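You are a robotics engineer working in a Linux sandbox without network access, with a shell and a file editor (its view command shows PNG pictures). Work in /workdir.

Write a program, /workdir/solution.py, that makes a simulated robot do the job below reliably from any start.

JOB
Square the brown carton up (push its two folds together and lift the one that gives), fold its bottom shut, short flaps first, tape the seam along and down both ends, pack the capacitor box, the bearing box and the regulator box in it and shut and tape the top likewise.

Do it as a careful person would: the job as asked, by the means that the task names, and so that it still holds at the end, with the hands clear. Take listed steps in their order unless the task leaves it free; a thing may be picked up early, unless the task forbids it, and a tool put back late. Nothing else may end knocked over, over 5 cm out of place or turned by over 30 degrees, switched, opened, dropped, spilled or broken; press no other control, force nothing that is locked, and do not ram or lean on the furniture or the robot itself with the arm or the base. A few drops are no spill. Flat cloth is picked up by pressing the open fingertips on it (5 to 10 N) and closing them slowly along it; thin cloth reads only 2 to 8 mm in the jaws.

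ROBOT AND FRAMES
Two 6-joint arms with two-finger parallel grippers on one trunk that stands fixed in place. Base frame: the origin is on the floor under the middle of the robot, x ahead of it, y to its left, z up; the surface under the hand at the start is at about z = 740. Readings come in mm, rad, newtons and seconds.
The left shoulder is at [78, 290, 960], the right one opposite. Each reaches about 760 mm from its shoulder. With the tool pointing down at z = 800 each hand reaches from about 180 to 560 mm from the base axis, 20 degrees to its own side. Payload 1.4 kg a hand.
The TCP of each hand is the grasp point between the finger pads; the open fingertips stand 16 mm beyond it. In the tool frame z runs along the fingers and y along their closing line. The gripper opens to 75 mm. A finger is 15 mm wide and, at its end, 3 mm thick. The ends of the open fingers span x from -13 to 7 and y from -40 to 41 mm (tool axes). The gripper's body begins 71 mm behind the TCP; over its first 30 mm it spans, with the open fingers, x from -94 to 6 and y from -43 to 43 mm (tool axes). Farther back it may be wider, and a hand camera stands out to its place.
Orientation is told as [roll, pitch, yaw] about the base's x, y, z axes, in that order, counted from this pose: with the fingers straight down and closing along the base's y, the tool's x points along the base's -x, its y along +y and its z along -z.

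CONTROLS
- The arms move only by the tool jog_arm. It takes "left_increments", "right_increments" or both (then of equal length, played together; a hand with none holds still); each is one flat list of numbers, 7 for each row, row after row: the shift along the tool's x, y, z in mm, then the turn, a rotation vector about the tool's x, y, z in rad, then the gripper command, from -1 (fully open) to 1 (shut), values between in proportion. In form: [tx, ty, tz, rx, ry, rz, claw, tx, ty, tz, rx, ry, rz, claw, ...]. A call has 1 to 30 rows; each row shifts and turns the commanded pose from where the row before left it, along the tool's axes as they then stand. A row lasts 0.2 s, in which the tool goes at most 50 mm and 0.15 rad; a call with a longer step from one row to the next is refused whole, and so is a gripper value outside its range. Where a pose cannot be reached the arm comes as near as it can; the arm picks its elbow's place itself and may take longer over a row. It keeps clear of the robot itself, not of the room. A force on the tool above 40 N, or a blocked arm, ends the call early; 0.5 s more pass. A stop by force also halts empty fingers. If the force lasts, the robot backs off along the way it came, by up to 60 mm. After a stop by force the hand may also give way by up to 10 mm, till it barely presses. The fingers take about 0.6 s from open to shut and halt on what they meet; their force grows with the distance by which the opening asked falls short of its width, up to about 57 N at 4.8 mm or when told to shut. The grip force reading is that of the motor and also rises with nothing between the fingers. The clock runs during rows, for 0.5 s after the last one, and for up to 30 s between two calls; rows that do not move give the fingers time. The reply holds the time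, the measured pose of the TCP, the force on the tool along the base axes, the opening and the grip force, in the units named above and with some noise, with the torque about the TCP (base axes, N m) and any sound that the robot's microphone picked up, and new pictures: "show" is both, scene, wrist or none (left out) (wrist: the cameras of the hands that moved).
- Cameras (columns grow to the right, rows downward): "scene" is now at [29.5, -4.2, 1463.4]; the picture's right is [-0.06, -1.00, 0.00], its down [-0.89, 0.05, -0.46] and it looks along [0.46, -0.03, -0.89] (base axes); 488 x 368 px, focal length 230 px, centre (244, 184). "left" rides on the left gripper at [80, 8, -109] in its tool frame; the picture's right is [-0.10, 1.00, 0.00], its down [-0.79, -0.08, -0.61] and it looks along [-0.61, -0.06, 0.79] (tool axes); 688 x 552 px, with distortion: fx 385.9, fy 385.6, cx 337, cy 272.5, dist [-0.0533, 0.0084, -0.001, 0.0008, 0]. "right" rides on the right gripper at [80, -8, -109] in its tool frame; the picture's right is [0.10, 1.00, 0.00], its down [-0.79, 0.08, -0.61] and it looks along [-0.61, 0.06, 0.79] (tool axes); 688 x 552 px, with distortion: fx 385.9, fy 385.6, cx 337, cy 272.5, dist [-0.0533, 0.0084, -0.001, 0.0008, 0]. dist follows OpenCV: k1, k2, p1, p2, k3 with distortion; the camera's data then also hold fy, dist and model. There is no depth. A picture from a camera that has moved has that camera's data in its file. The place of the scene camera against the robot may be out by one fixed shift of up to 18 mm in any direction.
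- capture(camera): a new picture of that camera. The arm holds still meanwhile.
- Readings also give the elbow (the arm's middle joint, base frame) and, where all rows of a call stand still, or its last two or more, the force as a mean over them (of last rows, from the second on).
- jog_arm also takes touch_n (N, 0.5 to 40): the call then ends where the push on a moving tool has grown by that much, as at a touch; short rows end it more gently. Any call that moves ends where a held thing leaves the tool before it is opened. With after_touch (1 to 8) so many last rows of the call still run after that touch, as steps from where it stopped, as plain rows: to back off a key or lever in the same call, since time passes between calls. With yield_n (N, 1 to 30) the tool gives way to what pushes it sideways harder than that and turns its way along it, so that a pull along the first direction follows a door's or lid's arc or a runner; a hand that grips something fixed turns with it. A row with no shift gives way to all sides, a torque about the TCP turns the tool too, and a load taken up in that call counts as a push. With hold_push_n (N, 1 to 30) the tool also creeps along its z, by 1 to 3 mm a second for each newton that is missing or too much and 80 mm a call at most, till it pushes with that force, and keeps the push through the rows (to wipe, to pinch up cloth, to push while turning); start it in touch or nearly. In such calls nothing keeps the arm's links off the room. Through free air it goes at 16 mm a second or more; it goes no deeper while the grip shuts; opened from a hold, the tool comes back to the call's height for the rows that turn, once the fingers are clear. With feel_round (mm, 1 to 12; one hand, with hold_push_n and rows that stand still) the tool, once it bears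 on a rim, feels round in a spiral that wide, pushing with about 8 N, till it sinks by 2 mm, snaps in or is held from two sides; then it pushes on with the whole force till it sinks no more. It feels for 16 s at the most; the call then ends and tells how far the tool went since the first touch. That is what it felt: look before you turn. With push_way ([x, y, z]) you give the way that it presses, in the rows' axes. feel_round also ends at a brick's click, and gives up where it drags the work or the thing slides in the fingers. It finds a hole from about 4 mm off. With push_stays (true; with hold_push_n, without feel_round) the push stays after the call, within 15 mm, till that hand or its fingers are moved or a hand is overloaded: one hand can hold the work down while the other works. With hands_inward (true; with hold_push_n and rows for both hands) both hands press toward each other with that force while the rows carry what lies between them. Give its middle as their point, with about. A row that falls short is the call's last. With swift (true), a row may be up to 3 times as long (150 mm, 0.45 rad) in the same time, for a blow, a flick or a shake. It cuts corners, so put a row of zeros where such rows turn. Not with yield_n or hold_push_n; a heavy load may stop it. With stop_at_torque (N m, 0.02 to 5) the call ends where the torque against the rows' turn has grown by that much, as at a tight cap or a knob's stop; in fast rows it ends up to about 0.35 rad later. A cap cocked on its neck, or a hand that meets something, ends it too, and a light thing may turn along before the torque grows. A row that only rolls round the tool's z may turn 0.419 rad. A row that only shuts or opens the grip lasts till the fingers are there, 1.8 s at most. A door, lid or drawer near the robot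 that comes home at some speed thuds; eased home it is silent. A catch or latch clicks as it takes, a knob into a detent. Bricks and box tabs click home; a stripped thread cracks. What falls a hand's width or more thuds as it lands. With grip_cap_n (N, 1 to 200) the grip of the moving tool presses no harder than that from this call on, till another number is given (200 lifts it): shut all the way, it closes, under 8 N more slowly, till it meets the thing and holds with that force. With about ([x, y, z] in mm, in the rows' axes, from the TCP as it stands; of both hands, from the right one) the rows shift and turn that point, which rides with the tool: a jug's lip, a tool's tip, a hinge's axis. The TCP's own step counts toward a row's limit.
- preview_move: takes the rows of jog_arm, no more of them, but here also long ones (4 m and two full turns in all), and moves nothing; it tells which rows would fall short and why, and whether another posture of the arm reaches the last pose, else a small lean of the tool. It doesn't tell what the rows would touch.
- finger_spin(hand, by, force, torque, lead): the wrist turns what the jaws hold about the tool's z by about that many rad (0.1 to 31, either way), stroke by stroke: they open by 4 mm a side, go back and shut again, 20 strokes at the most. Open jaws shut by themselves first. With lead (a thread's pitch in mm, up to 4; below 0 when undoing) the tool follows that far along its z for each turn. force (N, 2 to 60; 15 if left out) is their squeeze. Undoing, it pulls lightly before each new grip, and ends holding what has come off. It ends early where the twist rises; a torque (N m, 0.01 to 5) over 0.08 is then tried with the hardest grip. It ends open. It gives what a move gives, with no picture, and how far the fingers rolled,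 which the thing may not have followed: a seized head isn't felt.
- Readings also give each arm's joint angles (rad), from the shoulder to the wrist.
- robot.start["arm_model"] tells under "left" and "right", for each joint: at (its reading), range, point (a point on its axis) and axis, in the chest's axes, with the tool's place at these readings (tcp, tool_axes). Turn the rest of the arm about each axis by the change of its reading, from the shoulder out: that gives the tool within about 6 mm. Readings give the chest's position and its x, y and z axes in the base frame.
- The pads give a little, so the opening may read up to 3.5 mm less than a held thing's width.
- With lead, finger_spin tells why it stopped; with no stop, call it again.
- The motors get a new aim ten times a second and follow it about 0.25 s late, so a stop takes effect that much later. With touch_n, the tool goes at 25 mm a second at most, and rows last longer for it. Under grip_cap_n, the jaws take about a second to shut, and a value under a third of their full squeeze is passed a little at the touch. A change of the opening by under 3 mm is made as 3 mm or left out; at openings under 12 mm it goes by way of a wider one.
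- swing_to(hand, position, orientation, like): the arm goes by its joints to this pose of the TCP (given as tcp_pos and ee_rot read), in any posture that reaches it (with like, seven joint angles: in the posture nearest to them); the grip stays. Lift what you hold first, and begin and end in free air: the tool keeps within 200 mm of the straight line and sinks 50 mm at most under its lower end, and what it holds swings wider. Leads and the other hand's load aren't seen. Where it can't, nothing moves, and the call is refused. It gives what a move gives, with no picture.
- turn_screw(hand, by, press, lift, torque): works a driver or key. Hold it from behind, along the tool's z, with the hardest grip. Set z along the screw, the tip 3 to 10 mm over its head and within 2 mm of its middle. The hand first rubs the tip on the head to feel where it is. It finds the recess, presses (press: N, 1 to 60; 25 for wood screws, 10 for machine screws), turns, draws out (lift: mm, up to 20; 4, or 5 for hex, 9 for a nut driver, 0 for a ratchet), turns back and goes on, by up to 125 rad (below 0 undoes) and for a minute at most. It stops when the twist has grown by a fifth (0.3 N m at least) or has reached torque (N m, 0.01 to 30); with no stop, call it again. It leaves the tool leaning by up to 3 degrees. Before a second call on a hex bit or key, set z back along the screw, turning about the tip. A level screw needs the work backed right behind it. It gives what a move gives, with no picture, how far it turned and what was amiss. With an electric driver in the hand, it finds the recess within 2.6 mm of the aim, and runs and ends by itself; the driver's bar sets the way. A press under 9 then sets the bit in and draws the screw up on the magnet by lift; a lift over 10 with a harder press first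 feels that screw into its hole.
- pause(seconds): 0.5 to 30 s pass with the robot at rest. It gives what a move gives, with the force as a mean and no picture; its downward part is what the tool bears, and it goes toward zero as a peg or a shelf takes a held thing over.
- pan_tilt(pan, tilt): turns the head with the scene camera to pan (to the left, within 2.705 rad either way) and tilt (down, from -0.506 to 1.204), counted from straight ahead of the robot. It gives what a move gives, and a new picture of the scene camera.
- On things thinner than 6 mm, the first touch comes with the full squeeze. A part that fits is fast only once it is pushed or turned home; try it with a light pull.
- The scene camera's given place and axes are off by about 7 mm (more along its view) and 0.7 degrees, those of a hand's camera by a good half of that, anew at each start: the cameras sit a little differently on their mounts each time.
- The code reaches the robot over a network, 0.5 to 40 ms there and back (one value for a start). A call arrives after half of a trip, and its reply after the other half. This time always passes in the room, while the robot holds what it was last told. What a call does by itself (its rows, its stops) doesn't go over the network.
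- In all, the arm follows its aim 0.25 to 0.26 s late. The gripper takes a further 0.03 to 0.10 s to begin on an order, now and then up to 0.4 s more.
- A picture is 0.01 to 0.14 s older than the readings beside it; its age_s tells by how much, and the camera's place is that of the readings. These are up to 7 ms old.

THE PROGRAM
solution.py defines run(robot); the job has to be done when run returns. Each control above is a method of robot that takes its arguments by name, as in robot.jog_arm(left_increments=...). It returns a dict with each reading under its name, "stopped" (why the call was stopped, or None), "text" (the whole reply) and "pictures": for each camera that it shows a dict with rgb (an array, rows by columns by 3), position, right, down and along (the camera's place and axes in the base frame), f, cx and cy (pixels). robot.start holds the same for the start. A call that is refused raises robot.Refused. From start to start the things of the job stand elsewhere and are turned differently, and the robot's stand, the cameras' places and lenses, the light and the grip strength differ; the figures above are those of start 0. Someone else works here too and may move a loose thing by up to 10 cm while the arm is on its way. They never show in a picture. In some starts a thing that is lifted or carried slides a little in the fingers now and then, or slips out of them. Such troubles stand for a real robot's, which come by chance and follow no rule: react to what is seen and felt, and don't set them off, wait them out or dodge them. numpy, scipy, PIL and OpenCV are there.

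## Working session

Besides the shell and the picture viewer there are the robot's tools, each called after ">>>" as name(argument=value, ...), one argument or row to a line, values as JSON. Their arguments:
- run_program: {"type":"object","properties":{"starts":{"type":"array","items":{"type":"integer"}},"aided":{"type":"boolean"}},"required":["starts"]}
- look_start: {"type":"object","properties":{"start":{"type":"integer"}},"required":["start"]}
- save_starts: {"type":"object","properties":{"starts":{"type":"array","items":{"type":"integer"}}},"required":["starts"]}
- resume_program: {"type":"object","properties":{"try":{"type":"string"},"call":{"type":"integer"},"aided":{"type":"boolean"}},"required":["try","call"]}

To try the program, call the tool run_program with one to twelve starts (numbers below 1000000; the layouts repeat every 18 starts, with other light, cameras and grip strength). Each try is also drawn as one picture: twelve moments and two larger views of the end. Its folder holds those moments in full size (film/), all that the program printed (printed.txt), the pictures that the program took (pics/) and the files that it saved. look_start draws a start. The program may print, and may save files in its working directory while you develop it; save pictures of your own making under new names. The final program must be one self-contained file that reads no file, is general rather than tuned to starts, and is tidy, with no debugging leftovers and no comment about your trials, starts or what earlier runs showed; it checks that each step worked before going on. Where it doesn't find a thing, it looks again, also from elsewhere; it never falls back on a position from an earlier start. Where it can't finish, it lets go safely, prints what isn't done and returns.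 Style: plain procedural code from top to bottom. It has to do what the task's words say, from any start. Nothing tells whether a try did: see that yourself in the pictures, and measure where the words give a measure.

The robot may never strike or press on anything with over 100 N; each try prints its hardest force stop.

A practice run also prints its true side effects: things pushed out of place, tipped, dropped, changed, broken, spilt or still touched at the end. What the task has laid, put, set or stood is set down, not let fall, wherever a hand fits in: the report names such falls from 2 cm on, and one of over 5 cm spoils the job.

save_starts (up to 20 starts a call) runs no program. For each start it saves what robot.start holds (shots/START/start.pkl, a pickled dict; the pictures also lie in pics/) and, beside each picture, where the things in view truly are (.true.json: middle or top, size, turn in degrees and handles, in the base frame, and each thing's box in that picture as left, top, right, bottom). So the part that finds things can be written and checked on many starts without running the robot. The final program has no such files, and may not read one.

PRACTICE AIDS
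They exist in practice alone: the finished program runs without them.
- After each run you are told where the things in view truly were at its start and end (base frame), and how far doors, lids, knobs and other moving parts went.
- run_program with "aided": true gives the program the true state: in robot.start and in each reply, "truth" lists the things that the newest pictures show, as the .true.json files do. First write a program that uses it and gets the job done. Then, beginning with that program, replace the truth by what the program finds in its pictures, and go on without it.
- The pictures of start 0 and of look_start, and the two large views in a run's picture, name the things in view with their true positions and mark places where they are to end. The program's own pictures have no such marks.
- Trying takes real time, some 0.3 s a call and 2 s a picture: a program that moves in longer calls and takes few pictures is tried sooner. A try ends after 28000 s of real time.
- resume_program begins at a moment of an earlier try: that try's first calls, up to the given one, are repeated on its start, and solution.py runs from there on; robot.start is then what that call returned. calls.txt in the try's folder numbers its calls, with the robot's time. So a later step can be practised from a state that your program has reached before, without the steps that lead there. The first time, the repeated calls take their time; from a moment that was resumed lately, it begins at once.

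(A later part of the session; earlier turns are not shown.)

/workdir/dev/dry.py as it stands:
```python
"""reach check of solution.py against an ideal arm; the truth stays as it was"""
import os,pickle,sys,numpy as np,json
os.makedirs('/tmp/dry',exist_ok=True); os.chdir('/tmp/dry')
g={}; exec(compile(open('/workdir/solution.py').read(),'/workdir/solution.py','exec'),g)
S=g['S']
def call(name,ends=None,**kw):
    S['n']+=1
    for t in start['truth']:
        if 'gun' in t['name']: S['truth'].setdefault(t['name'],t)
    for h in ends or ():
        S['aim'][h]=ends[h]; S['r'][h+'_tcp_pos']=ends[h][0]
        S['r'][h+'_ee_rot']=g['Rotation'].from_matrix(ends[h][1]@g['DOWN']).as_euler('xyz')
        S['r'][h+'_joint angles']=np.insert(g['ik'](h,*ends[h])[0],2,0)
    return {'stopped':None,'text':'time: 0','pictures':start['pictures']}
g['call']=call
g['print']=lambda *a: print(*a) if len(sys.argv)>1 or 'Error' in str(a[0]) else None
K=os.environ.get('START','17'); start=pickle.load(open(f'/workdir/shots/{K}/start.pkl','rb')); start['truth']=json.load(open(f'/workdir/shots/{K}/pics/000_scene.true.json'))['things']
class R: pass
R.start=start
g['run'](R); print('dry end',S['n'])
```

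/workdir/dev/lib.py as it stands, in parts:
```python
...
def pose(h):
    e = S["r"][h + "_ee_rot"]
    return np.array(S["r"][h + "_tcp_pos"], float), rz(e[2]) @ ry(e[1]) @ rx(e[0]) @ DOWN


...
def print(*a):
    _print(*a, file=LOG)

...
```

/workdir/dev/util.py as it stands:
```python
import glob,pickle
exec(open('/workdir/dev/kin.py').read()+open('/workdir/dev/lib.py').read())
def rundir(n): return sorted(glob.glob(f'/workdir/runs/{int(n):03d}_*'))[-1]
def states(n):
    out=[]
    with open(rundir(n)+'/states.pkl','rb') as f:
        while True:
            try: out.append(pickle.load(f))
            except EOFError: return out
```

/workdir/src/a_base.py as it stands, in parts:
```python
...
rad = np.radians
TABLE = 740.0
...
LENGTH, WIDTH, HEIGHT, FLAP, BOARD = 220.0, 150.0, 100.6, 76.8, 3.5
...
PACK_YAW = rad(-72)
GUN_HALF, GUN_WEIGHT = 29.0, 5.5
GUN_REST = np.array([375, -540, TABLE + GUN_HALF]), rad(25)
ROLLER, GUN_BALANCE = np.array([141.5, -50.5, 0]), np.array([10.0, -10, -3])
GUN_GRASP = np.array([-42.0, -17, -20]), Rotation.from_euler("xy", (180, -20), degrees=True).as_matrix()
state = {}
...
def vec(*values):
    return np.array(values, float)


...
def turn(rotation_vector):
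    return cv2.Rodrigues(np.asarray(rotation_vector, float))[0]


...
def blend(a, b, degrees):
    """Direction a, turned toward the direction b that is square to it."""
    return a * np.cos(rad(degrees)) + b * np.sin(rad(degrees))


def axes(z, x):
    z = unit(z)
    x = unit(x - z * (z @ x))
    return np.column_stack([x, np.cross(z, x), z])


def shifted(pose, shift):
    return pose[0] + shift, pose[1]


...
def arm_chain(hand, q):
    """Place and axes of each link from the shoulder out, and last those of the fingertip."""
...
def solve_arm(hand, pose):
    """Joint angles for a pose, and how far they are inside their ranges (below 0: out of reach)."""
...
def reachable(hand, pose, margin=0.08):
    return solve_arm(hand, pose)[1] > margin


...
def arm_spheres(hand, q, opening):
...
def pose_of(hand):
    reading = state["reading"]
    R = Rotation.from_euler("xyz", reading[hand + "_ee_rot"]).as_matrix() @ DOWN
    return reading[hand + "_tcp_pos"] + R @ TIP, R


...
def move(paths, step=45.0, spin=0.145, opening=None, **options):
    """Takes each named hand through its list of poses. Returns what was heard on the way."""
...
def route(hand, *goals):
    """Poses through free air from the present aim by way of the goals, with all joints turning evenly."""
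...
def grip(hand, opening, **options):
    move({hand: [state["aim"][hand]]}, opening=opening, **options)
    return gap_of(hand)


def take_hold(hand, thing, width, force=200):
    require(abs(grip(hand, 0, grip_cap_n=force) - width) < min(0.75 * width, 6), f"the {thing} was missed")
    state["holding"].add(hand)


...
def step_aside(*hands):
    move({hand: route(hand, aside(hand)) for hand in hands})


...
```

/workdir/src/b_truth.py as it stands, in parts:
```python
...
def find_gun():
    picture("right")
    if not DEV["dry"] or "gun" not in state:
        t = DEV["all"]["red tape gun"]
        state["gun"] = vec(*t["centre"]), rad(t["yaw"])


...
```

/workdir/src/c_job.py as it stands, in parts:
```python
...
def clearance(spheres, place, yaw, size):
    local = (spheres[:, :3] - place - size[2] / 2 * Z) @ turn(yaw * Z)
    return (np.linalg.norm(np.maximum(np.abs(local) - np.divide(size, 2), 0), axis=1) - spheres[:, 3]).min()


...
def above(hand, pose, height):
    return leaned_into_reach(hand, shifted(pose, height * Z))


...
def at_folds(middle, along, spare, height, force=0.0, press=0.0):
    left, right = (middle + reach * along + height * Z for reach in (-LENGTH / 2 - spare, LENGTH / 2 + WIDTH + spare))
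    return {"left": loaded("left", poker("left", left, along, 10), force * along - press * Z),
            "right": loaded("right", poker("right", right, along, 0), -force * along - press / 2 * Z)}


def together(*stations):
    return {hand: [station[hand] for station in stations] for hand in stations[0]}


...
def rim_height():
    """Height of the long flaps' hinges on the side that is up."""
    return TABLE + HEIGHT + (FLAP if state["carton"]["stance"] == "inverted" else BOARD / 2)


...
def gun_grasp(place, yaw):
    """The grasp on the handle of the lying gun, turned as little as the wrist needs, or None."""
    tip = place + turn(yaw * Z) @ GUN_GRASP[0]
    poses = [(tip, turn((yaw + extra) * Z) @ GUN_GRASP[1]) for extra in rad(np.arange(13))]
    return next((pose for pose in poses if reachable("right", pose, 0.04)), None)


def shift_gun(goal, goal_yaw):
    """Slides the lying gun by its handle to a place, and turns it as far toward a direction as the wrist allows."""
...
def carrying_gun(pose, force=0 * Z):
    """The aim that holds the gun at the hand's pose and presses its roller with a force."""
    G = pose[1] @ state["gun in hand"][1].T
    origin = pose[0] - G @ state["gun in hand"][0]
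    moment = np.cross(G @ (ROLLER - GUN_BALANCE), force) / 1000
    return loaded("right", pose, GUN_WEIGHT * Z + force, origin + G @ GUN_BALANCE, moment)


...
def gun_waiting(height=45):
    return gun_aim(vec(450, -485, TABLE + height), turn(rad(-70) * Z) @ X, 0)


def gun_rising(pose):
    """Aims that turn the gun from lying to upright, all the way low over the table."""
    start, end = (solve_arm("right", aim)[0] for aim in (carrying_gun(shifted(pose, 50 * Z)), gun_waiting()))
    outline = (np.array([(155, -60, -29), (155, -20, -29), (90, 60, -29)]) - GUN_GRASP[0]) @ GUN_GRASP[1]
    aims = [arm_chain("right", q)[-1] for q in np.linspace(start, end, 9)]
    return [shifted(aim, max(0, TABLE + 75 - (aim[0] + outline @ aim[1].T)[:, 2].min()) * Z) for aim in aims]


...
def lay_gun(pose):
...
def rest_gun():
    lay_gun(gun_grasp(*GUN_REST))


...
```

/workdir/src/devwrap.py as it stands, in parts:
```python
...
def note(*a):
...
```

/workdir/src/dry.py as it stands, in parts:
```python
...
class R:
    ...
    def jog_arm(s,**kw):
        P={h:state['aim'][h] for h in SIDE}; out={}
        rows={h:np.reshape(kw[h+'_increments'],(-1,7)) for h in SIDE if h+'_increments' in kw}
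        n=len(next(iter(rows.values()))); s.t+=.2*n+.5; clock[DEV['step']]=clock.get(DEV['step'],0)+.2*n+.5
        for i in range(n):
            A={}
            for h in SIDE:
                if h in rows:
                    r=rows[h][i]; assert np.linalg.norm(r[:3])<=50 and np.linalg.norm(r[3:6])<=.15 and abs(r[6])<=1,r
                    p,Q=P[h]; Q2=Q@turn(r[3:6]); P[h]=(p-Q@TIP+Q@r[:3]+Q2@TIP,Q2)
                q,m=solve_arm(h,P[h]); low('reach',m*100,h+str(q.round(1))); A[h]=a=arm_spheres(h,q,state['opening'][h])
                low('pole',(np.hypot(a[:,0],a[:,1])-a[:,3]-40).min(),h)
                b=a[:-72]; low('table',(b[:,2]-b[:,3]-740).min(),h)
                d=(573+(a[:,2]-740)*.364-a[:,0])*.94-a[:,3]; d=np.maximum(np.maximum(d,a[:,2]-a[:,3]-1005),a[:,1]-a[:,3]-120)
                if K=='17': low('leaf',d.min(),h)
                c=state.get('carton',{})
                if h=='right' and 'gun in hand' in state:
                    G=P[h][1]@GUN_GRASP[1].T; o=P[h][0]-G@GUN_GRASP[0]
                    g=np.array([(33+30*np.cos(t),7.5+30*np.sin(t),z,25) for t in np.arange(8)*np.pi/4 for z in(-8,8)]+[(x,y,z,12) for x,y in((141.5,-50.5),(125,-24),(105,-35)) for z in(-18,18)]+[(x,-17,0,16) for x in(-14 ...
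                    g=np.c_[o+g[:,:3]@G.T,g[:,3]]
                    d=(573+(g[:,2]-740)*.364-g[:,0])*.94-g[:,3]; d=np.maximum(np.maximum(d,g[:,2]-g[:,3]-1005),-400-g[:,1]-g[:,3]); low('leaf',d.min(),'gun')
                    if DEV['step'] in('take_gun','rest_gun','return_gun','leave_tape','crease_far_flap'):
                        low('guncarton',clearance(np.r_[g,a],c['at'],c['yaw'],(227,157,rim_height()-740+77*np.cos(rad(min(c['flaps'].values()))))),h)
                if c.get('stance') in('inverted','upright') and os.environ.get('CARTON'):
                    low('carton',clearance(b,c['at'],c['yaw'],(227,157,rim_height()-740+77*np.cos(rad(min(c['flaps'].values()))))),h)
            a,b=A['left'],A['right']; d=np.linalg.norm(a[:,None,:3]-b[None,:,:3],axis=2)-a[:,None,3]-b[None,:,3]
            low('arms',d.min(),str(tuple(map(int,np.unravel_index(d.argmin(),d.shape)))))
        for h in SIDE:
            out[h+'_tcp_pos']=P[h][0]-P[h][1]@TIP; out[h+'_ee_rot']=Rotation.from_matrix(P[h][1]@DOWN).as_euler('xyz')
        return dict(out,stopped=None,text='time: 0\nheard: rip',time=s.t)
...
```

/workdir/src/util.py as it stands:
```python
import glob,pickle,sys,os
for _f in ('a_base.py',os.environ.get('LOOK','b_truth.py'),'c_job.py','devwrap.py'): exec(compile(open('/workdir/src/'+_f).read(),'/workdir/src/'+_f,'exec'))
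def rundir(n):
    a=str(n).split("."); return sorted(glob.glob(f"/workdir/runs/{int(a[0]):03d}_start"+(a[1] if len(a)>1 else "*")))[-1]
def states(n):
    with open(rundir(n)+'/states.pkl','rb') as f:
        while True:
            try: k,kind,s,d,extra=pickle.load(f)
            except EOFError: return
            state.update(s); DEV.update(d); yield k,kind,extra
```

```bash
cd /workdir/src; python3 - <<'E'
exec(open('util.py').read())
def path(at,skew,stance,goal,yaw,psi,pitch,sg,off):
    along,across=-Y,X
    wall = WIDTH * blend(along, Z, skew)
    start = at + wall + 5 * Z - 89 * across+off*along
    R = axes(blend(blend(across, -Z, pitch), along, psi), sg*across)
    back = start - 65 * blend(across, along, psi)
    P=[(back + 100 * Z + 20 * across, R),(back+8*Z,R),(start,R)]
    edge = at + (HEIGHT / 2 + (FLAP if stance == "inverted" else BOARD / 2)) * across
    foot = goal - turn(-np.pi / 2 * along) @ wall / 2 - BOARD * across
    def tipped(angle, lag=0):
        way = min(angle / 70, 1)
        pivot = edge + way * (foot - edge) + (12 * np.sin(np.pi * way) + 6 * np.sin(2 * rad(angle))) * Z
        swing = turn(way * (yaw +np.pi/2) * Z)
        tip = pivot + turn(-rad(angle) * along) @ (start - edge)
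        return goal + swing @ (tip - goal), swing @ turn(-rad(angle - lag) * along) @ R
    return P+[tipped(a) for a in (14,28,42,56,70)]+[tipped(90,10),shifted(tipped(90,20),60*Z-15*along)]
res=[]
for psi,pitch,sg,off,y0 in itertools.product((20,28,36,44),(0,6,12),(1,-1),(0,-30,-50),(-20,-50,-80,-110)):
    m=9;pole=999
    for at,skew,st,goal,yaw in [(vec(x,y0,740),sk,'inverted',vec(365,-20,740),-np.pi/2) for x in (400,440) for sk in (55,78)]+[(vec(420,y0-40,740),90,'upright',vec(365,-20,740),PACK_YAW)]:
        for p in path(at,skew,st,goal,yaw,psi,pitch,sg,off):
            q,mm=solve_arm('left',p); m=min(m,mm)
            if m>0.05:
                a=arm_spheres('left',q,60); pole=min(pole,(np.hypot(a[:,0],a[:,1])-a[:,3]-40).min())
    res.append((round(m,2),round(pole),psi,pitch,sg,off,y0))
for r in sorted(res)[::-1][:14]: print(r)
E
```

```text
(np.float64(0.33), -11, 28, 12, 1, -50, -110)
(np.float64(0.33), -15, 28, 12, 1, -30, -110)
(np.float64(0.31), -6, 36, 12, 1, 0, -110)
(np.float64(0.3), -9, 28, 12, 1, -30, -80)
(np.float64(0.27), -26, 20, 6, 1, -50, -110)
(np.float64(0.26), -21, 28, 6, 1, 0, -110)
(np.float64(0.26), -27, 20, 6, 1, -30, -110)
(np.float64(0.24), -4, 28, 12, 1, -50, -80)
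(np.float64(0.24), -25, 20, 6, 1, -30, -80)
(np.float64(0.22), -1, 36, 12, 1, 0, -80)
(np.float64(0.22), -1, 36, 12, 1, -30, -110)
(np.float64(0.21), -2, 28, 12, 1, -30, -50)
(np.float64(0.19), -2, 28, 12, 1, 0, -20)
(np.float64(0.19), -8, 20, 12, 1, -50, -20)
```

```bash
cd /workdir/src; cat > /tmp/s.py <<'E'
exec(open('util.py').read())
def path(at,skew,stance,goal,yaw,psi,pitch,sg,off,yaw0=-90):
    along=turn(rad(yaw0)*Z)@X; across=np.cross(Z,along)
    wall = WIDTH * blend(along, Z, skew)
    start = at + wall + 5 * Z - 92 * across+off*along
    R = axes(blend(blend(across, -Z, pitch), along, psi), sg*across)
    back = start - 50/np.cos(rad(psi)) * blend(across, along, psi)
    P=[(back + 100 * Z + 20 * across, R),(back+8*Z,R),(start,R)]
    edge = at + (HEIGHT / 2 + (FLAP if stance == "inverted" else BOARD / 2)) * across
    foot = goal - turn(-np.pi / 2 * along) @ wall / 2 - BOARD * across
    def tipped(angle, lag=0):
        way = min(angle / 70, 1)
        pivot = edge + way * (foot - edge) + (12 * np.sin(np.pi * way) + 6 * np.sin(2 * rad(angle))) * Z
        swing = turn(way * (yaw -rad(yaw0)) * Z)
        tip = pivot + turn(-rad(angle) * along) @ (start - edge)
        return goal + swing @ (tip - goal), swing @ turn(-rad(angle - lag) * along) @ R
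    return P+[tipped(a) for a in (14,42,70)]+[tipped(90,10),shifted(tipped(90,15),55*Z-30*along)]
res=[]
for psi,pitch,sg,off,y0,g in itertools.product((36,45,54),(6,10),(1,-1),(0,-30,-50),(-20,-50,-80),(-20,20)):
    m=9;pole=999
    for at,skew,st,goal,yaw in [(vec(x,y0,740),sk,'inverted',vec(365,g,740),-np.pi/2) for x in (400,440) for sk in (55,78)]+[(vec(420,y0-40,740),90,'upright',vec(365,g,740),PACK_YAW)]:
        for i,p in enumerate(path(at,skew,st,goal,yaw,psi,pitch,sg,off)):
            q,mm=solve_arm('left',p); m=min(m,mm)
            if m>0.05 and i<3:
                a=arm_spheres('left',q,60); pole=min(pole,(np.hypot(a[:,0],a[:,1])-a[:,3]-40).min())
    res.append((round(min(300*m,pole)),float(round(m,2)),round(pole),psi,pitch,sg,off,y0,g))
for r in sorted(res)[::-1][:10]: print(r)
E
python3 /tmp/s.py
```

```text
(2, 0.07, 2, 36, 10, 1, 0, -50, 20)
(2, 0.07, 2, 36, 10, 1, 0, -50, -20)
(2, 0.07, 2, 36, 10, 1, -30, -80, 20)
(2, 0.07, 2, 36, 10, 1, -30, -80, -20)
(0, -0.0, 6, 36, 10, 1, -50, -80, 20)
(0, -0.0, 6, 36, 10, 1, -50, -80, -20)
(-4, 0.16, -4, 36, 10, 1, 0, -80, 20)
(-4, 0.16, -4, 36, 10, 1, 0, -80, -20)
(-7, 0.04, -7, 36, 6, 1, 0, -80, 20)
(-7, 0.04, -7, 36, 6, 1, 0, -80, -20)
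```

```bash
cd /workdir/src
./sub c_job.py <<'E'
    R = axes(blend(blend(across, -Z, 6), along, 36), across)
...
    take_hold("left", "flap", BOARD)
===>
    R = axes(blend(across, -Z, 8), along)
    move({"right": route("right", (start - 30 * across + 130 * Z, R))
          + [(start - 52 * across + height * Z, R) for height in (60, 10)]}, opening=75)
    move({"right": [(start, R)]}, step=20)
    take_hold("right", "flap", BOARD)
=====
    move({"left": [tipped(angle) for angle in (14, 28, 42, 56, 70)]}, step=25, spin=0.1)
...
    step_aside("left")
===>
    move({"right": [tipped(angle) for angle in (14, 28, 42, 56, 70)]}, step=25, spin=0.1)
    move({"right": [tipped(80, 4), tipped(90, 14)]}, step=12)
    note("tipped")
    grip("right", 60)
    move({"right": [shifted(tipped(90, 35), 55 * Z)]})
    step_aside("right")
=====
    goal = vec(420, -50, TABLE)
===>
    goal = vec(432, -50, TABLE)
=====
    state["carton"].update(at=goal, yaw=-np.pi / 2)
===>
    lag = goal[0] - (pose_of("left")[0] + pose_of("right")[0])[0] / 2
    move(together(at_folds(goal + lag * X, -Y, 0, -2, 7, 4)), step=15)
    state["carton"].update(at=goal, yaw=-np.pi / 2)
=====
    goal = vec(420, -70, TABLE)
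===>
    goal = vec(435, -70, TABLE)
E
sed -i "s/low('pole',(np.hypot(a\[:,0\],a\[:,1\])-a\[:,3\]-40).min(),h)/low('pole',20+np.maximum(a[20:,0]-a[20:,3]-42,np.minimum(a[20:,2]-a[20:,3]-960,abs(a[20:,1])-a[20:,3]-40)).min(),h)/" dry.py; ./mk 99; python3 - <<'E'
exec(open('util.py').read())
state['gun in hand']=GUN_GRASP
for p,R in gun_rising(gun_grasp(*GUN_REST)):
    G=R@GUN_GRASP[1].T
    print(p.round(),(p+G@(ROLLER-GUN_GRASP[0])).round(),(p+G@(vec(33,7.5,0)-GUN_GRASP[0])).round(),solve_arm('right',(p,R)))
E
```

```text
clear_work_place/fla {'leaf': (5, 7, 'left')}
square_up/fla {'table': (-13, 33, 'left')}
leave_tape/inv {'guncarton': (20, 186, 'right')}
rest_gun/inv {'guncarton': (-12, 190, 'right')}
lay_on_side/inv {'leaf': (15, 201, 'right')}
pack_bearing/upr {'reach': (5, 242, 'left[ 0.8  1.2  0.6  1.5  1.2 -0.5]')}
hold_far_edge/upr {'table': (11, 372, 'left')}
finish_tape/upr {'table': (11, 373, 'left')}
leave_tape/upr {'table': (11, 385, 'left'), 'guncarton': (21, 385, 'right')}
return_gun/upr {'guncarton': (-5, 389, 'right')}
dry end 393 calls 603 s 
[ 360. -575.  821.] [ 538. -527.  858.] [ 416. -521.  847.] (array([-1. ,  0.6,  1.9,  0.6,  1.1,  1.7]), np.float64(0.37629667723040505))
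[ 382. -565.  844.] [ 529. -460.  894.] [ 414. -493.  865.] (array([-1. ,  0.5,  1.9,  0.6,  1.1,  1.4]), np.float64(0.6632627631913717))
[ 399. -554.  865.] [ 501. -403.  908.] [ 407. -474.  873.] (array([-1. ,  0.5,  1.9,  0.5,  1. ,  1.1]), np.float64(0.9495469607652053))
[ 414. -545.  891.] [ 465. -365.  905.] [ 399. -466.  879.] (array([-0.9,  0.4,  1.9,  0.4,  0.9,  0.8]), np.float64(0.8727275105680725))
[ 427. -537.  926.] [ 431. -352.  896.] [ 397. -470.  891.] (array([-0.9,  0.4,  1.8,  0.4,  0.8,  0.5]), np.float64(0.7959080603709394))
[ 441. -532.  953.] [ 411. -365.  872.] [ 404. -485.  897.] (array([-0.9,  0.3,  1.8,  0.3,  0.8,  0.2]), np.float64(0.7190886101738065))
[ 457. -527.  978.] [ 411. -400.  847.] [ 424. -508.  907.] (array([-0.8,  0.3,  1.8,  0.3,  0.7, -0. ]), np.float64(0.6422691599766736))
[ 474. -521. 1005.] [ 435. -450.  836.] [ 453. -531.  927.] (array([-0.8,  0.2,  1.8,  0.2,  0.6, -0.3]), np.float64(0.5654497097795407))
[ 491. -513. 1014.] [ 480. -502.  827.] [ 489. -548.  941.] (array([-0.8,  0.2,  1.9,  0. ,  0.5, -0.6]), np.float64(0.488630259582408))
```

```bash
cd /workdir/src; ./sub c_job.py <<'E'
def gun_rising(pose):
...
def take_gun():
===>
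def gun_spheres(pose):
    spheres = np.array([(33 + 30 * np.cos(angle), 7.5 + 30 * np.sin(angle), 0, 30) for angle in np.arange(8) * np.pi / 4]
                       + [(x, y, z, 13) for x, y in ((141, -50), (125, -24)) for z in (-17, 17)])
    return np.c_[pose[0] + (spheres[:, :3] - GUN_GRASP[0]) @ GUN_GRASP[1] @ pose[1].T, spheres[:, 3]]


def gun_rising(pose):
    """Aims that turn the gun from lying to upright, no higher than it takes to clear table and carton."""
    carton, aims = state["carton"], []
    bulk = LENGTH + 10, WIDTH + 10, rim_height() - TABLE + FLAP * np.cos(rad(min(carton["flaps"].values())))
    start, end = (solve_arm("right", aim)[0] for aim in (carrying_gun(shifted(pose, 50 * Z)), gun_waiting()))
    for q in np.linspace(start, end, 11)[1:-1]:
        aim = arm_chain("right", q)[-1]
        for lift in range(0, 260, 10):
            spheres = gun_spheres(shifted(aim, (lift - 40) * Z))
            if (spheres[:, 2] - spheres[:, 3]).min() > TABLE + 25 and clearance(spheres, carton["at"], carton["yaw"], bulk) > 30:
                break
        aims.append(shifted(aim, lift * Z))
    return [carrying_gun(shifted(pose, 50 * Z))] + aims + [gun_waiting()]


def take_gun():
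=====
    if not gun_grasp(*state["gun"]):
        shift_gun(*GUN_REST)
===>
    if not gun_grasp(*state["gun"]):
        shift_gun(*GUN_TURNING)
=====
        rest_gun()
        find_gun()
===>
        lay_gun(gun_grasp(*GUN_TURNING))
        find_gun()
E
./sub a_base.py <<'E'
GUN_REST = np.array([375, -540, TABLE + GUN_HALF]), rad(25)
===>
GUN_TURNING = np.array([385, -540, TABLE + GUN_HALF]), rad(30)
GUN_REST = np.array([420, -540, TABLE + GUN_HALF]), rad(180)
E
./mk 99; START=0 ./mk 99
```

```text
shifted:72 < gun_rising:717 < lay_gun:745 < rest_gun:756 < attempt:947 TypeError("'NoneType' object is not subscriptable")
clear_work_place/fla {'leaf': (5, 7, 'left')}
square_up/fla {'table': (-13, 33, 'left')}
leave_tape/inv {'guncarton': (20, 187, 'right')}
dry end 190 calls 291 s 
leaned_into_reach:126 < above:356 < take_gun:733 < attempt:947 RuntimeError('the right hand cannot reach [ 389. -461.  859.]')
square_up/fla {'table': (-13, 41, 'left')}
dry end 135 calls 199 s 
```

```bash
cd /workdir/src; sed -i '/^GUN_REST = /d; s/GUN_TURNING/GUN_REST/' a_base.py; sed -i 's/GUN_TURNING/GUN_REST/' c_job.py; ./sub c_job.py <<'E'
if reachable("right", pose, 0.04)), None)
===>
if all(reachable("right", shifted(pose, h * Z), 0.04) for h in (0, 100))), None)
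=====
above("right", gun_grasp(*state["gun"]), 110)
===>
shifted(gun_grasp(*state["gun"]), 100 * Z)
=====
    move({"right": [shifted(pose, 60 * Z), above("right", pose, 120)]})
===>
    move({"right": [shifted(pose, 100 * Z)]})
=====
        lay_gun(gun_grasp(*GUN_REST))
===>
        rest_gun()
E
START=0 ./mk 99; ./mk 99
```

```text
square_up/fla {'table': (-13, 41, 'left')}
take_gun/inv {'reach': (4, 140, 'right[-0.7  0.4  2.2  0.3  1.2  2. ]'), 'leaf': (1, 140, 'gun')}
leave_tape/inv {'guncarton': (20, 195, 'right')}
rest_gun/inv {'guncarton': (23, 199, 'right')}
pack_bearing/upr {'reach': (5, 252, 'left[ 0.8  1.2  0.6  1.5  1.2 -0.5]')}
hold_far_edge/upr {'table': (11, 383, 'left')}
finish_tape/upr {'table': (11, 384, 'left')}
leave_tape/upr {'table': (11, 396, 'left'), 'guncarton': (21, 396, 'right')}
return_gun/upr {'reach': (4, 402, 'right[-0.7  0.4  2.2  0.3  1.2  2. ]'), 'leaf': (1, 402, 'gun'), 'guncarton': (5, 403, 'right')}
dry end 405 calls 620 s 
clear_work_place/fla {'leaf': (5, 7, 'left')}
square_up/fla {'table': (-13, 33, 'left')}
leave_tape/inv {'guncarton': (20, 187, 'right')}
rest_gun/inv {'guncarton': (23, 191, 'right')}
lay_on_side/inv {'leaf': (15, 203, 'right')}
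pack_bearing/upr {'reach': (5, 244, 'left[ 0.8  1.2  0.6  1.5  1.2 -0.5]')}
hold_far_edge/upr {'table': (11, 375, 'left')}
finish_tape/upr {'table': (11, 376, 'left')}
leave_tape/upr {'table': (11, 388, 'left'), 'guncarton': (21, 388, 'right')}
return_gun/upr {'guncarton': (28, 393, 'right')}
dry end 397 calls 610 s 
```

>>> run_program(
  starts=[8,0,16],
  aided=true,
)

```text
start 8: the program ran to its end; ended at 376 s after 218 calls; force stops 0; side effects: pk bearings on the floor; pk regulator on the floor; spares left top is still touched; spares front bottom is still touched; picture: runs/063_start8/film.png
truly, at the start (base frame, mm): brown carton middle [539.0, -193.0, 742.0], turned -103.0 degrees; capacitor box middle [351.0, -29.0, 758.0], turned 142.0 degrees; brown carton inside top [496.0, -183.0, 818.0], turned -103.0 degrees; bearing box middle [372.0, 69.0, 754.0], turned 58.0 degrees; regulator box middle [543.0, 102.0, 762.0], turned -100.0 degrees; brown carton back bottom flap middle [418.0, -319.0, 751.0], turned to 0.0 degrees (shut 90.0, open 0.0); brown carton front bottom flap middle [453.0, -173.0, 742.0], turned to 0.0 degrees (shut 90.0, open 0.0); brown carton left bottom flap middle [464.0, -140.0, 748.0], turned to 0.0 degrees (shut 90.0, open 0.0); brown carton back wall middle [505.0, -339.0, 751.0], turned to 178.0 degrees (shut 90.0, open 0.0); brown carton left wall middle [547.0, -159.0, 748.0], turned to 2.0 degrees (shut 90.0, open 0.0); brown carton back top flap middle [591.0, -360.0, 751.0], turned to 0.0 degrees (shut 90.0, open 0.0); brown carton front top flap middle [626.0, -214.0, 742.0], turned to 0.0 degrees (shut 90.0, open 0.0); brown carton left top flap middle [630.0, -179.0, 748.0], turned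 to 0.0 degrees (shut 90.0, open 0.0)
truly, at the end (base frame, mm): brown carton middle [258.0, 299.0, 914.0], turned -4.0 degrees; capacitor box middle [499.0, 326.0, 758.0], turned 136.0 degrees; brown carton front bottom flap middle [327.0, 294.0, 970.0], turned to 4.5 degrees (shut 90.0, open 0.0); brown carton left bottom flap middle [257.0, 372.0, 1000.0], turned to 91.0 degrees (shut 90.0, open 0.0); brown carton back bottom flap middle [335.0, 418.0, 962.0], turned to 43.3 degrees (shut 90.0, open 0.0); brown carton right bottom flap middle [350.0, 370.0, 886.0], turned to 89.9 degrees (shut 90.0, open 0.0); brown carton left wall middle [198.0, 380.0, 1000.0], turned to 87.4 degrees (shut 90.0, open 0.0); brown carton back wall middle [277.0, 451.0, 913.0], turned to 92.6 degrees (shut 90.0, open 0.0); brown carton front top flap middle [199.0, 275.0, 867.0], turned to -53.8 degrees (shut 90.0, open 0.0); brown carton right wall middle [338.0, 371.0, 827.0], turned to 87.4 degrees (shut 90.0, open 0.0); brown carton left top flap middle [135.0, 387.0, 944.0], turned to 6.9 degrees (shut 90.0, open 0.0); brown carton back top flap middle [209.0, 459.0, 857.0], turned to 1.4 degrees (shut 90.0, open 0.0); red tape gun middle [391.0, -535.0, 769.0], turned 29.0 degrees
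truly, parts that move: brown carton back bottom flap turns from 90 (shut) to 0 (open) degrees: 0 at the start, -3.1 to 83.5 on the way, 43.3 at the end; brown carton front bottom flap turns from 90 (shut) to 0 (open) degrees: 0 at the start, -9.8 to 81.1 on the way, 4.5 at the end; brown carton left bottom flap turns from 90 (shut) to 0 (open) degrees: 0 at the start, 0 to 172 on the way, 91 at the end; brown carton back wall turns from 90 (shut) to 0 (open) degrees: 178 at the start, 45 to 178 on the way, 92.6 at the end; brown carton left wall turns from 90 (shut) to 0 (open) degrees: 2 at the start, 2 to 135 on the way, 87.4 at the end; brown carton back top flap turns from 90 (shut) to 0 (open) degrees: 0 at the start, -0.2 to 2.3 on the way, 1.4 at the end; brown carton front top flap turns from 90 (shut) to 0 (open) degrees: 0 at the start, -97.6 to 2.1 on the way, -53.8 at the end; brown carton left top flap turns from 90 (shut) to 0 (open) degrees: 0 at the start, 0 to 18.5 on the way, 6.9 at the end

start 0: the program ran to its end; ended at 579 s after 362 calls; force stops 0; side effects: spares front top is still touched; pk gun is still touched; spares does not stay where it was left; pk capacitor does not stay where it was left; picture: runs/063_start0/film.png
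truly, at the start (base frame, mm): brown carton middle [332.0, -89.0, 742.0], turned -85.0 degrees; capacitor box middle [369.0, 84.0, 758.0], turned -72.0 degrees; brown carton inside top [288.0, -93.0, 818.0], turned -85.0 degrees; bearing box middle [536.0, 183.0, 754.0], turned 44.0 degrees; regulator box middle [416.0, 187.0, 762.0], turned 102.0 degrees; brown carton left wall middle [329.0, -54.0, 748.0], turned to 2.0 degrees (shut 90.0, open 0.0); brown carton left bottom flap middle [245.0, -62.0, 748.0], turned to 0.0 degrees (shut 90.0, open 0.0); brown carton front bottom flap middle [244.0, -97.0, 742.0], turned to 0.0 degrees (shut 90.0, open 0.0); brown carton back wall middle [346.0, -238.0, 751.0], turned to 178.0 degrees (shut 90.0, open 0.0); brown carton left top flap middle [414.0, -46.0, 748.0], turned to 0.0 degrees (shut 90.0, open 0.0); brown carton back bottom flap middle [257.0, -246.0, 751.0], turned to 0.0 degrees (shut 90.0, open 0.0); brown carton front top flap middle [421.0, -81.0, 742.0], turned to 0.0 degrees (shut 90.0, open 0.0); brown carton back top flap middle [434.0, -230.0, 751.0], turned to 0.0 degrees (shut 90.0, open 0.0); red tape gun middle [426.0, -434.0, 769.0], turned 14.0 degrees; carton leaflet middle [723.0, -225.0, 873.0], turned -96.0 degrees
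truly, at the end (base frame, mm): brown carton middle [453.0, -217.0, 817.0], turned -64.0 degrees; capacitor box middle [436.0, -221.0, 785.0], turned -59.0 degrees; bearing box middle [348.0, -271.0, 762.0], turned -59.0 degrees; regulator box middle [389.0, -246.0, 790.0], turned 121.0 degrees; brown carton left top flap middle [339.0, -183.0, 866.0], turned to 64.7 degrees (shut 90.0, open 0.0); red tape gun middle [465.0, -541.0, 926.0], turned 23.0 degrees; brown carton front top flap middle [433.0, -227.0, 903.0], turned to 12.1 degrees (shut 90.0, open 0.0); brown carton left wall middle [335.0, -147.0, 804.0], turned to 92.5 degrees (shut 90.0, open 0.0); brown carton back top flap middle [301.0, -284.0, 879.0], turned to 0.4 degrees (shut 90.0, open 0.0); brown carton right top flap middle [411.0, -316.0, 848.0], turned to 93.7 degrees (shut 90.0, open 0.0); brown carton back wall middle [314.0, -277.0, 791.0], turned to 87.5 degrees (shut 90.0, open 0.0); brown carton right bottom flap middle [425.0, -309.0, 759.0], turned to 90.1 degrees (shut 90.0, open 0.0); brown carton right wall middle [433.0, -348.0, 804.0], turned to 92.5 degrees (shut 90.0, open 0.0); carton leaflet middle [723.0, -225.0, 873.0], turned -96.0 degrees
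truly, parts that move: brown carton left wall turns from 90 (shut) to 0 (open) degrees: 2 at the start, 2 to 135 on the way, 92.5 at the end; brown carton left bottom flap turns from 90 (shut) to 0 (open) degrees: 0 at the start, 0 to 172 on the way, 89.8 at the end; brown carton front bottom flap turns from 90 (shut) to 0 (open) degrees: 0 at the start, -1.1 to 90.3 on the way, 90.1 at the end; brown carton back wall turns from 90 (shut) to 0 (open) degrees: 178 at the start, 45 to 178 on the way, 87.5 at the end; brown carton left top flap turns from 90 (shut) to 0 (open) degrees: 0 at the start, 0 to 107.3 on the way, 64.7 at the end; brown carton back bottom flap turns from 90 (shut) to 0 (open) degrees: 0 at the start, -6.8 to 90.4 on the way, 90.1 at the end; brown carton front top flap turns from 90 (shut) to 0 (open) degrees: 0 at the start, -7.3 to 12.1 on the way, 12.1 at the end; brown carton back top flap turns from 90 (shut) to 0 (open) degrees: 0 at the start, -2.3 to 6.7 on the way, 0.4 at the end

start 16: the program ran to its end; ended at 46 s after 34 calls; force stops 1, the hardest at 40 N; side effects: none; picture: runs/063_start16/film.png
truly, at the start (base frame, mm): brown carton middle [375.0, -67.0, 742.0], turned -87.0 degrees; capacitor box middle [365.0, 196.0, 758.0], turned -130.0 degrees; brown carton inside top [330.0, -69.0, 818.0], turned -87.0 degrees; bearing box middle [471.0, 190.0, 754.0], turned 100.0 degrees; regulator box middle [423.0, 92.0, 762.0], turned 172.0 degrees; brown carton front bottom flap middle [286.0, -72.0, 742.0], turned to 0.0 degrees (shut 90.0, open 0.0); brown carton left bottom flap middle [288.0, -36.0, 748.0], turned to 0.0 degrees (shut 90.0, open 0.0); brown carton back bottom flap middle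 [293.0, -221.0, 751.0], turned to 0.0 degrees (shut 90.0, open 0.0); brown carton left wall middle [373.0, -32.0, 748.0], turned to 2.0 degrees (shut 90.0, open 0.0); brown carton back wall middle [382.0, -217.0, 751.0], turned to 178.0 degrees (shut 90.0, open 0.0); brown carton front top flap middle [463.0, -63.0, 742.0], turned to 0.0 degrees (shut 90.0, open 0.0); brown carton left top flap middle [458.0, -28.0, 748.0], turned to 0.0 degrees (shut 90.0, open 0.0); brown carton back top flap middle [471.0, -213.0, 751.0], turned to 0.0 degrees (shut 90.0, open 0.0); red tape gun middle [374.0, -470.0, 769.0], turned 10.0 degrees
truly, at the end (base frame, mm): brown carton middle [375.0, -67.0, 742.0], turned -87.0 degrees; capacitor box middle [316.0, 281.0, 758.0], turned 178.0 degrees; brown carton inside top [330.0, -69.0, 818.0], turned -87.0 degrees; bearing box middle [421.0, 281.0, 754.0], turned 179.0 degrees; regulator box middle [503.0, 284.0, 762.0], turned 178.0 degrees; brown carton right wall middle [384.0, -252.0, 744.0], turned to 2.0 degrees (shut 90.0, open 0.0); brown carton left wall middle [373.0, -32.0, 748.0], turned to 2.0 degrees (shut 90.0, open 0.0); red tape gun middle [374.0, -470.0, 769.0], turned 10.0 degrees; brown carton right bottom flap middle [299.0, -256.0, 744.0], turned to -0.0 degrees (shut 90.0, open 0.0); brown carton left bottom flap middle [288.0, -36.0, 748.0], turned to 0.0 degrees (shut 90.0, open 0.0); brown carton left top flap middle [458.0, -28.0, 748.0], turned to 0.0 degrees (shut 90.0, open 0.0); brown carton back wall middle [382.0, -217.0, 751.0], turned to 178.0 degrees (shut 90.0, open 0.0); brown carton back bottom flap middle [293.0, -221.0, 751.0], turned to 0.0 degrees (shut 90.0, open 0.0); brown carton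 front bottom flap middle [286.0, -72.0, 742.0], turned to 0.0 degrees (shut 90.0, open 0.0); brown carton back top flap middle [471.0, -213.0, 751.0], turned to 0.0 degrees (shut 90.0, open 0.0); brown carton front top flap middle [463.0, -63.0, 742.0], turned to 0.0 degrees (shut 90.0, open 0.0)
truly, parts that move: brown carton front bottom flap turns from 90 (shut) to 0 (open) degrees: 0 at the start, 0 to 0 on the way, 0 at the end; brown carton left bottom flap turns from 90 (shut) to 0 (open) degrees: 0 at the start, 0 to 0 on the way, 0 at the end; brown carton back bottom flap turns from 90 (shut) to 0 (open) degrees: 0 at the start, 0 to 0 on the way, 0 at the end; brown carton left wall turns from 90 (shut) to 0 (open) degrees: 2 at the start, 2 to 2 on the way, 2 at the end; brown carton back wall turns from 90 (shut) to 0 (open) degrees: 178 at the start, 178 to 178 on the way, 178 at the end; brown carton front top flap turns from 90 (shut) to 0 (open) degrees: 0 at the start, 0 to 0 on the way, 0 at the end; brown carton left top flap turns from 90 (shut) to 0 (open) degrees: 0 at the start, 0 to 0 on the way, 0 at the end; brown carton back top flap turns from 90 (shut) to 0 (open) degrees: 0 at the start, 0 to 0 on the way, 0 at the end
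```

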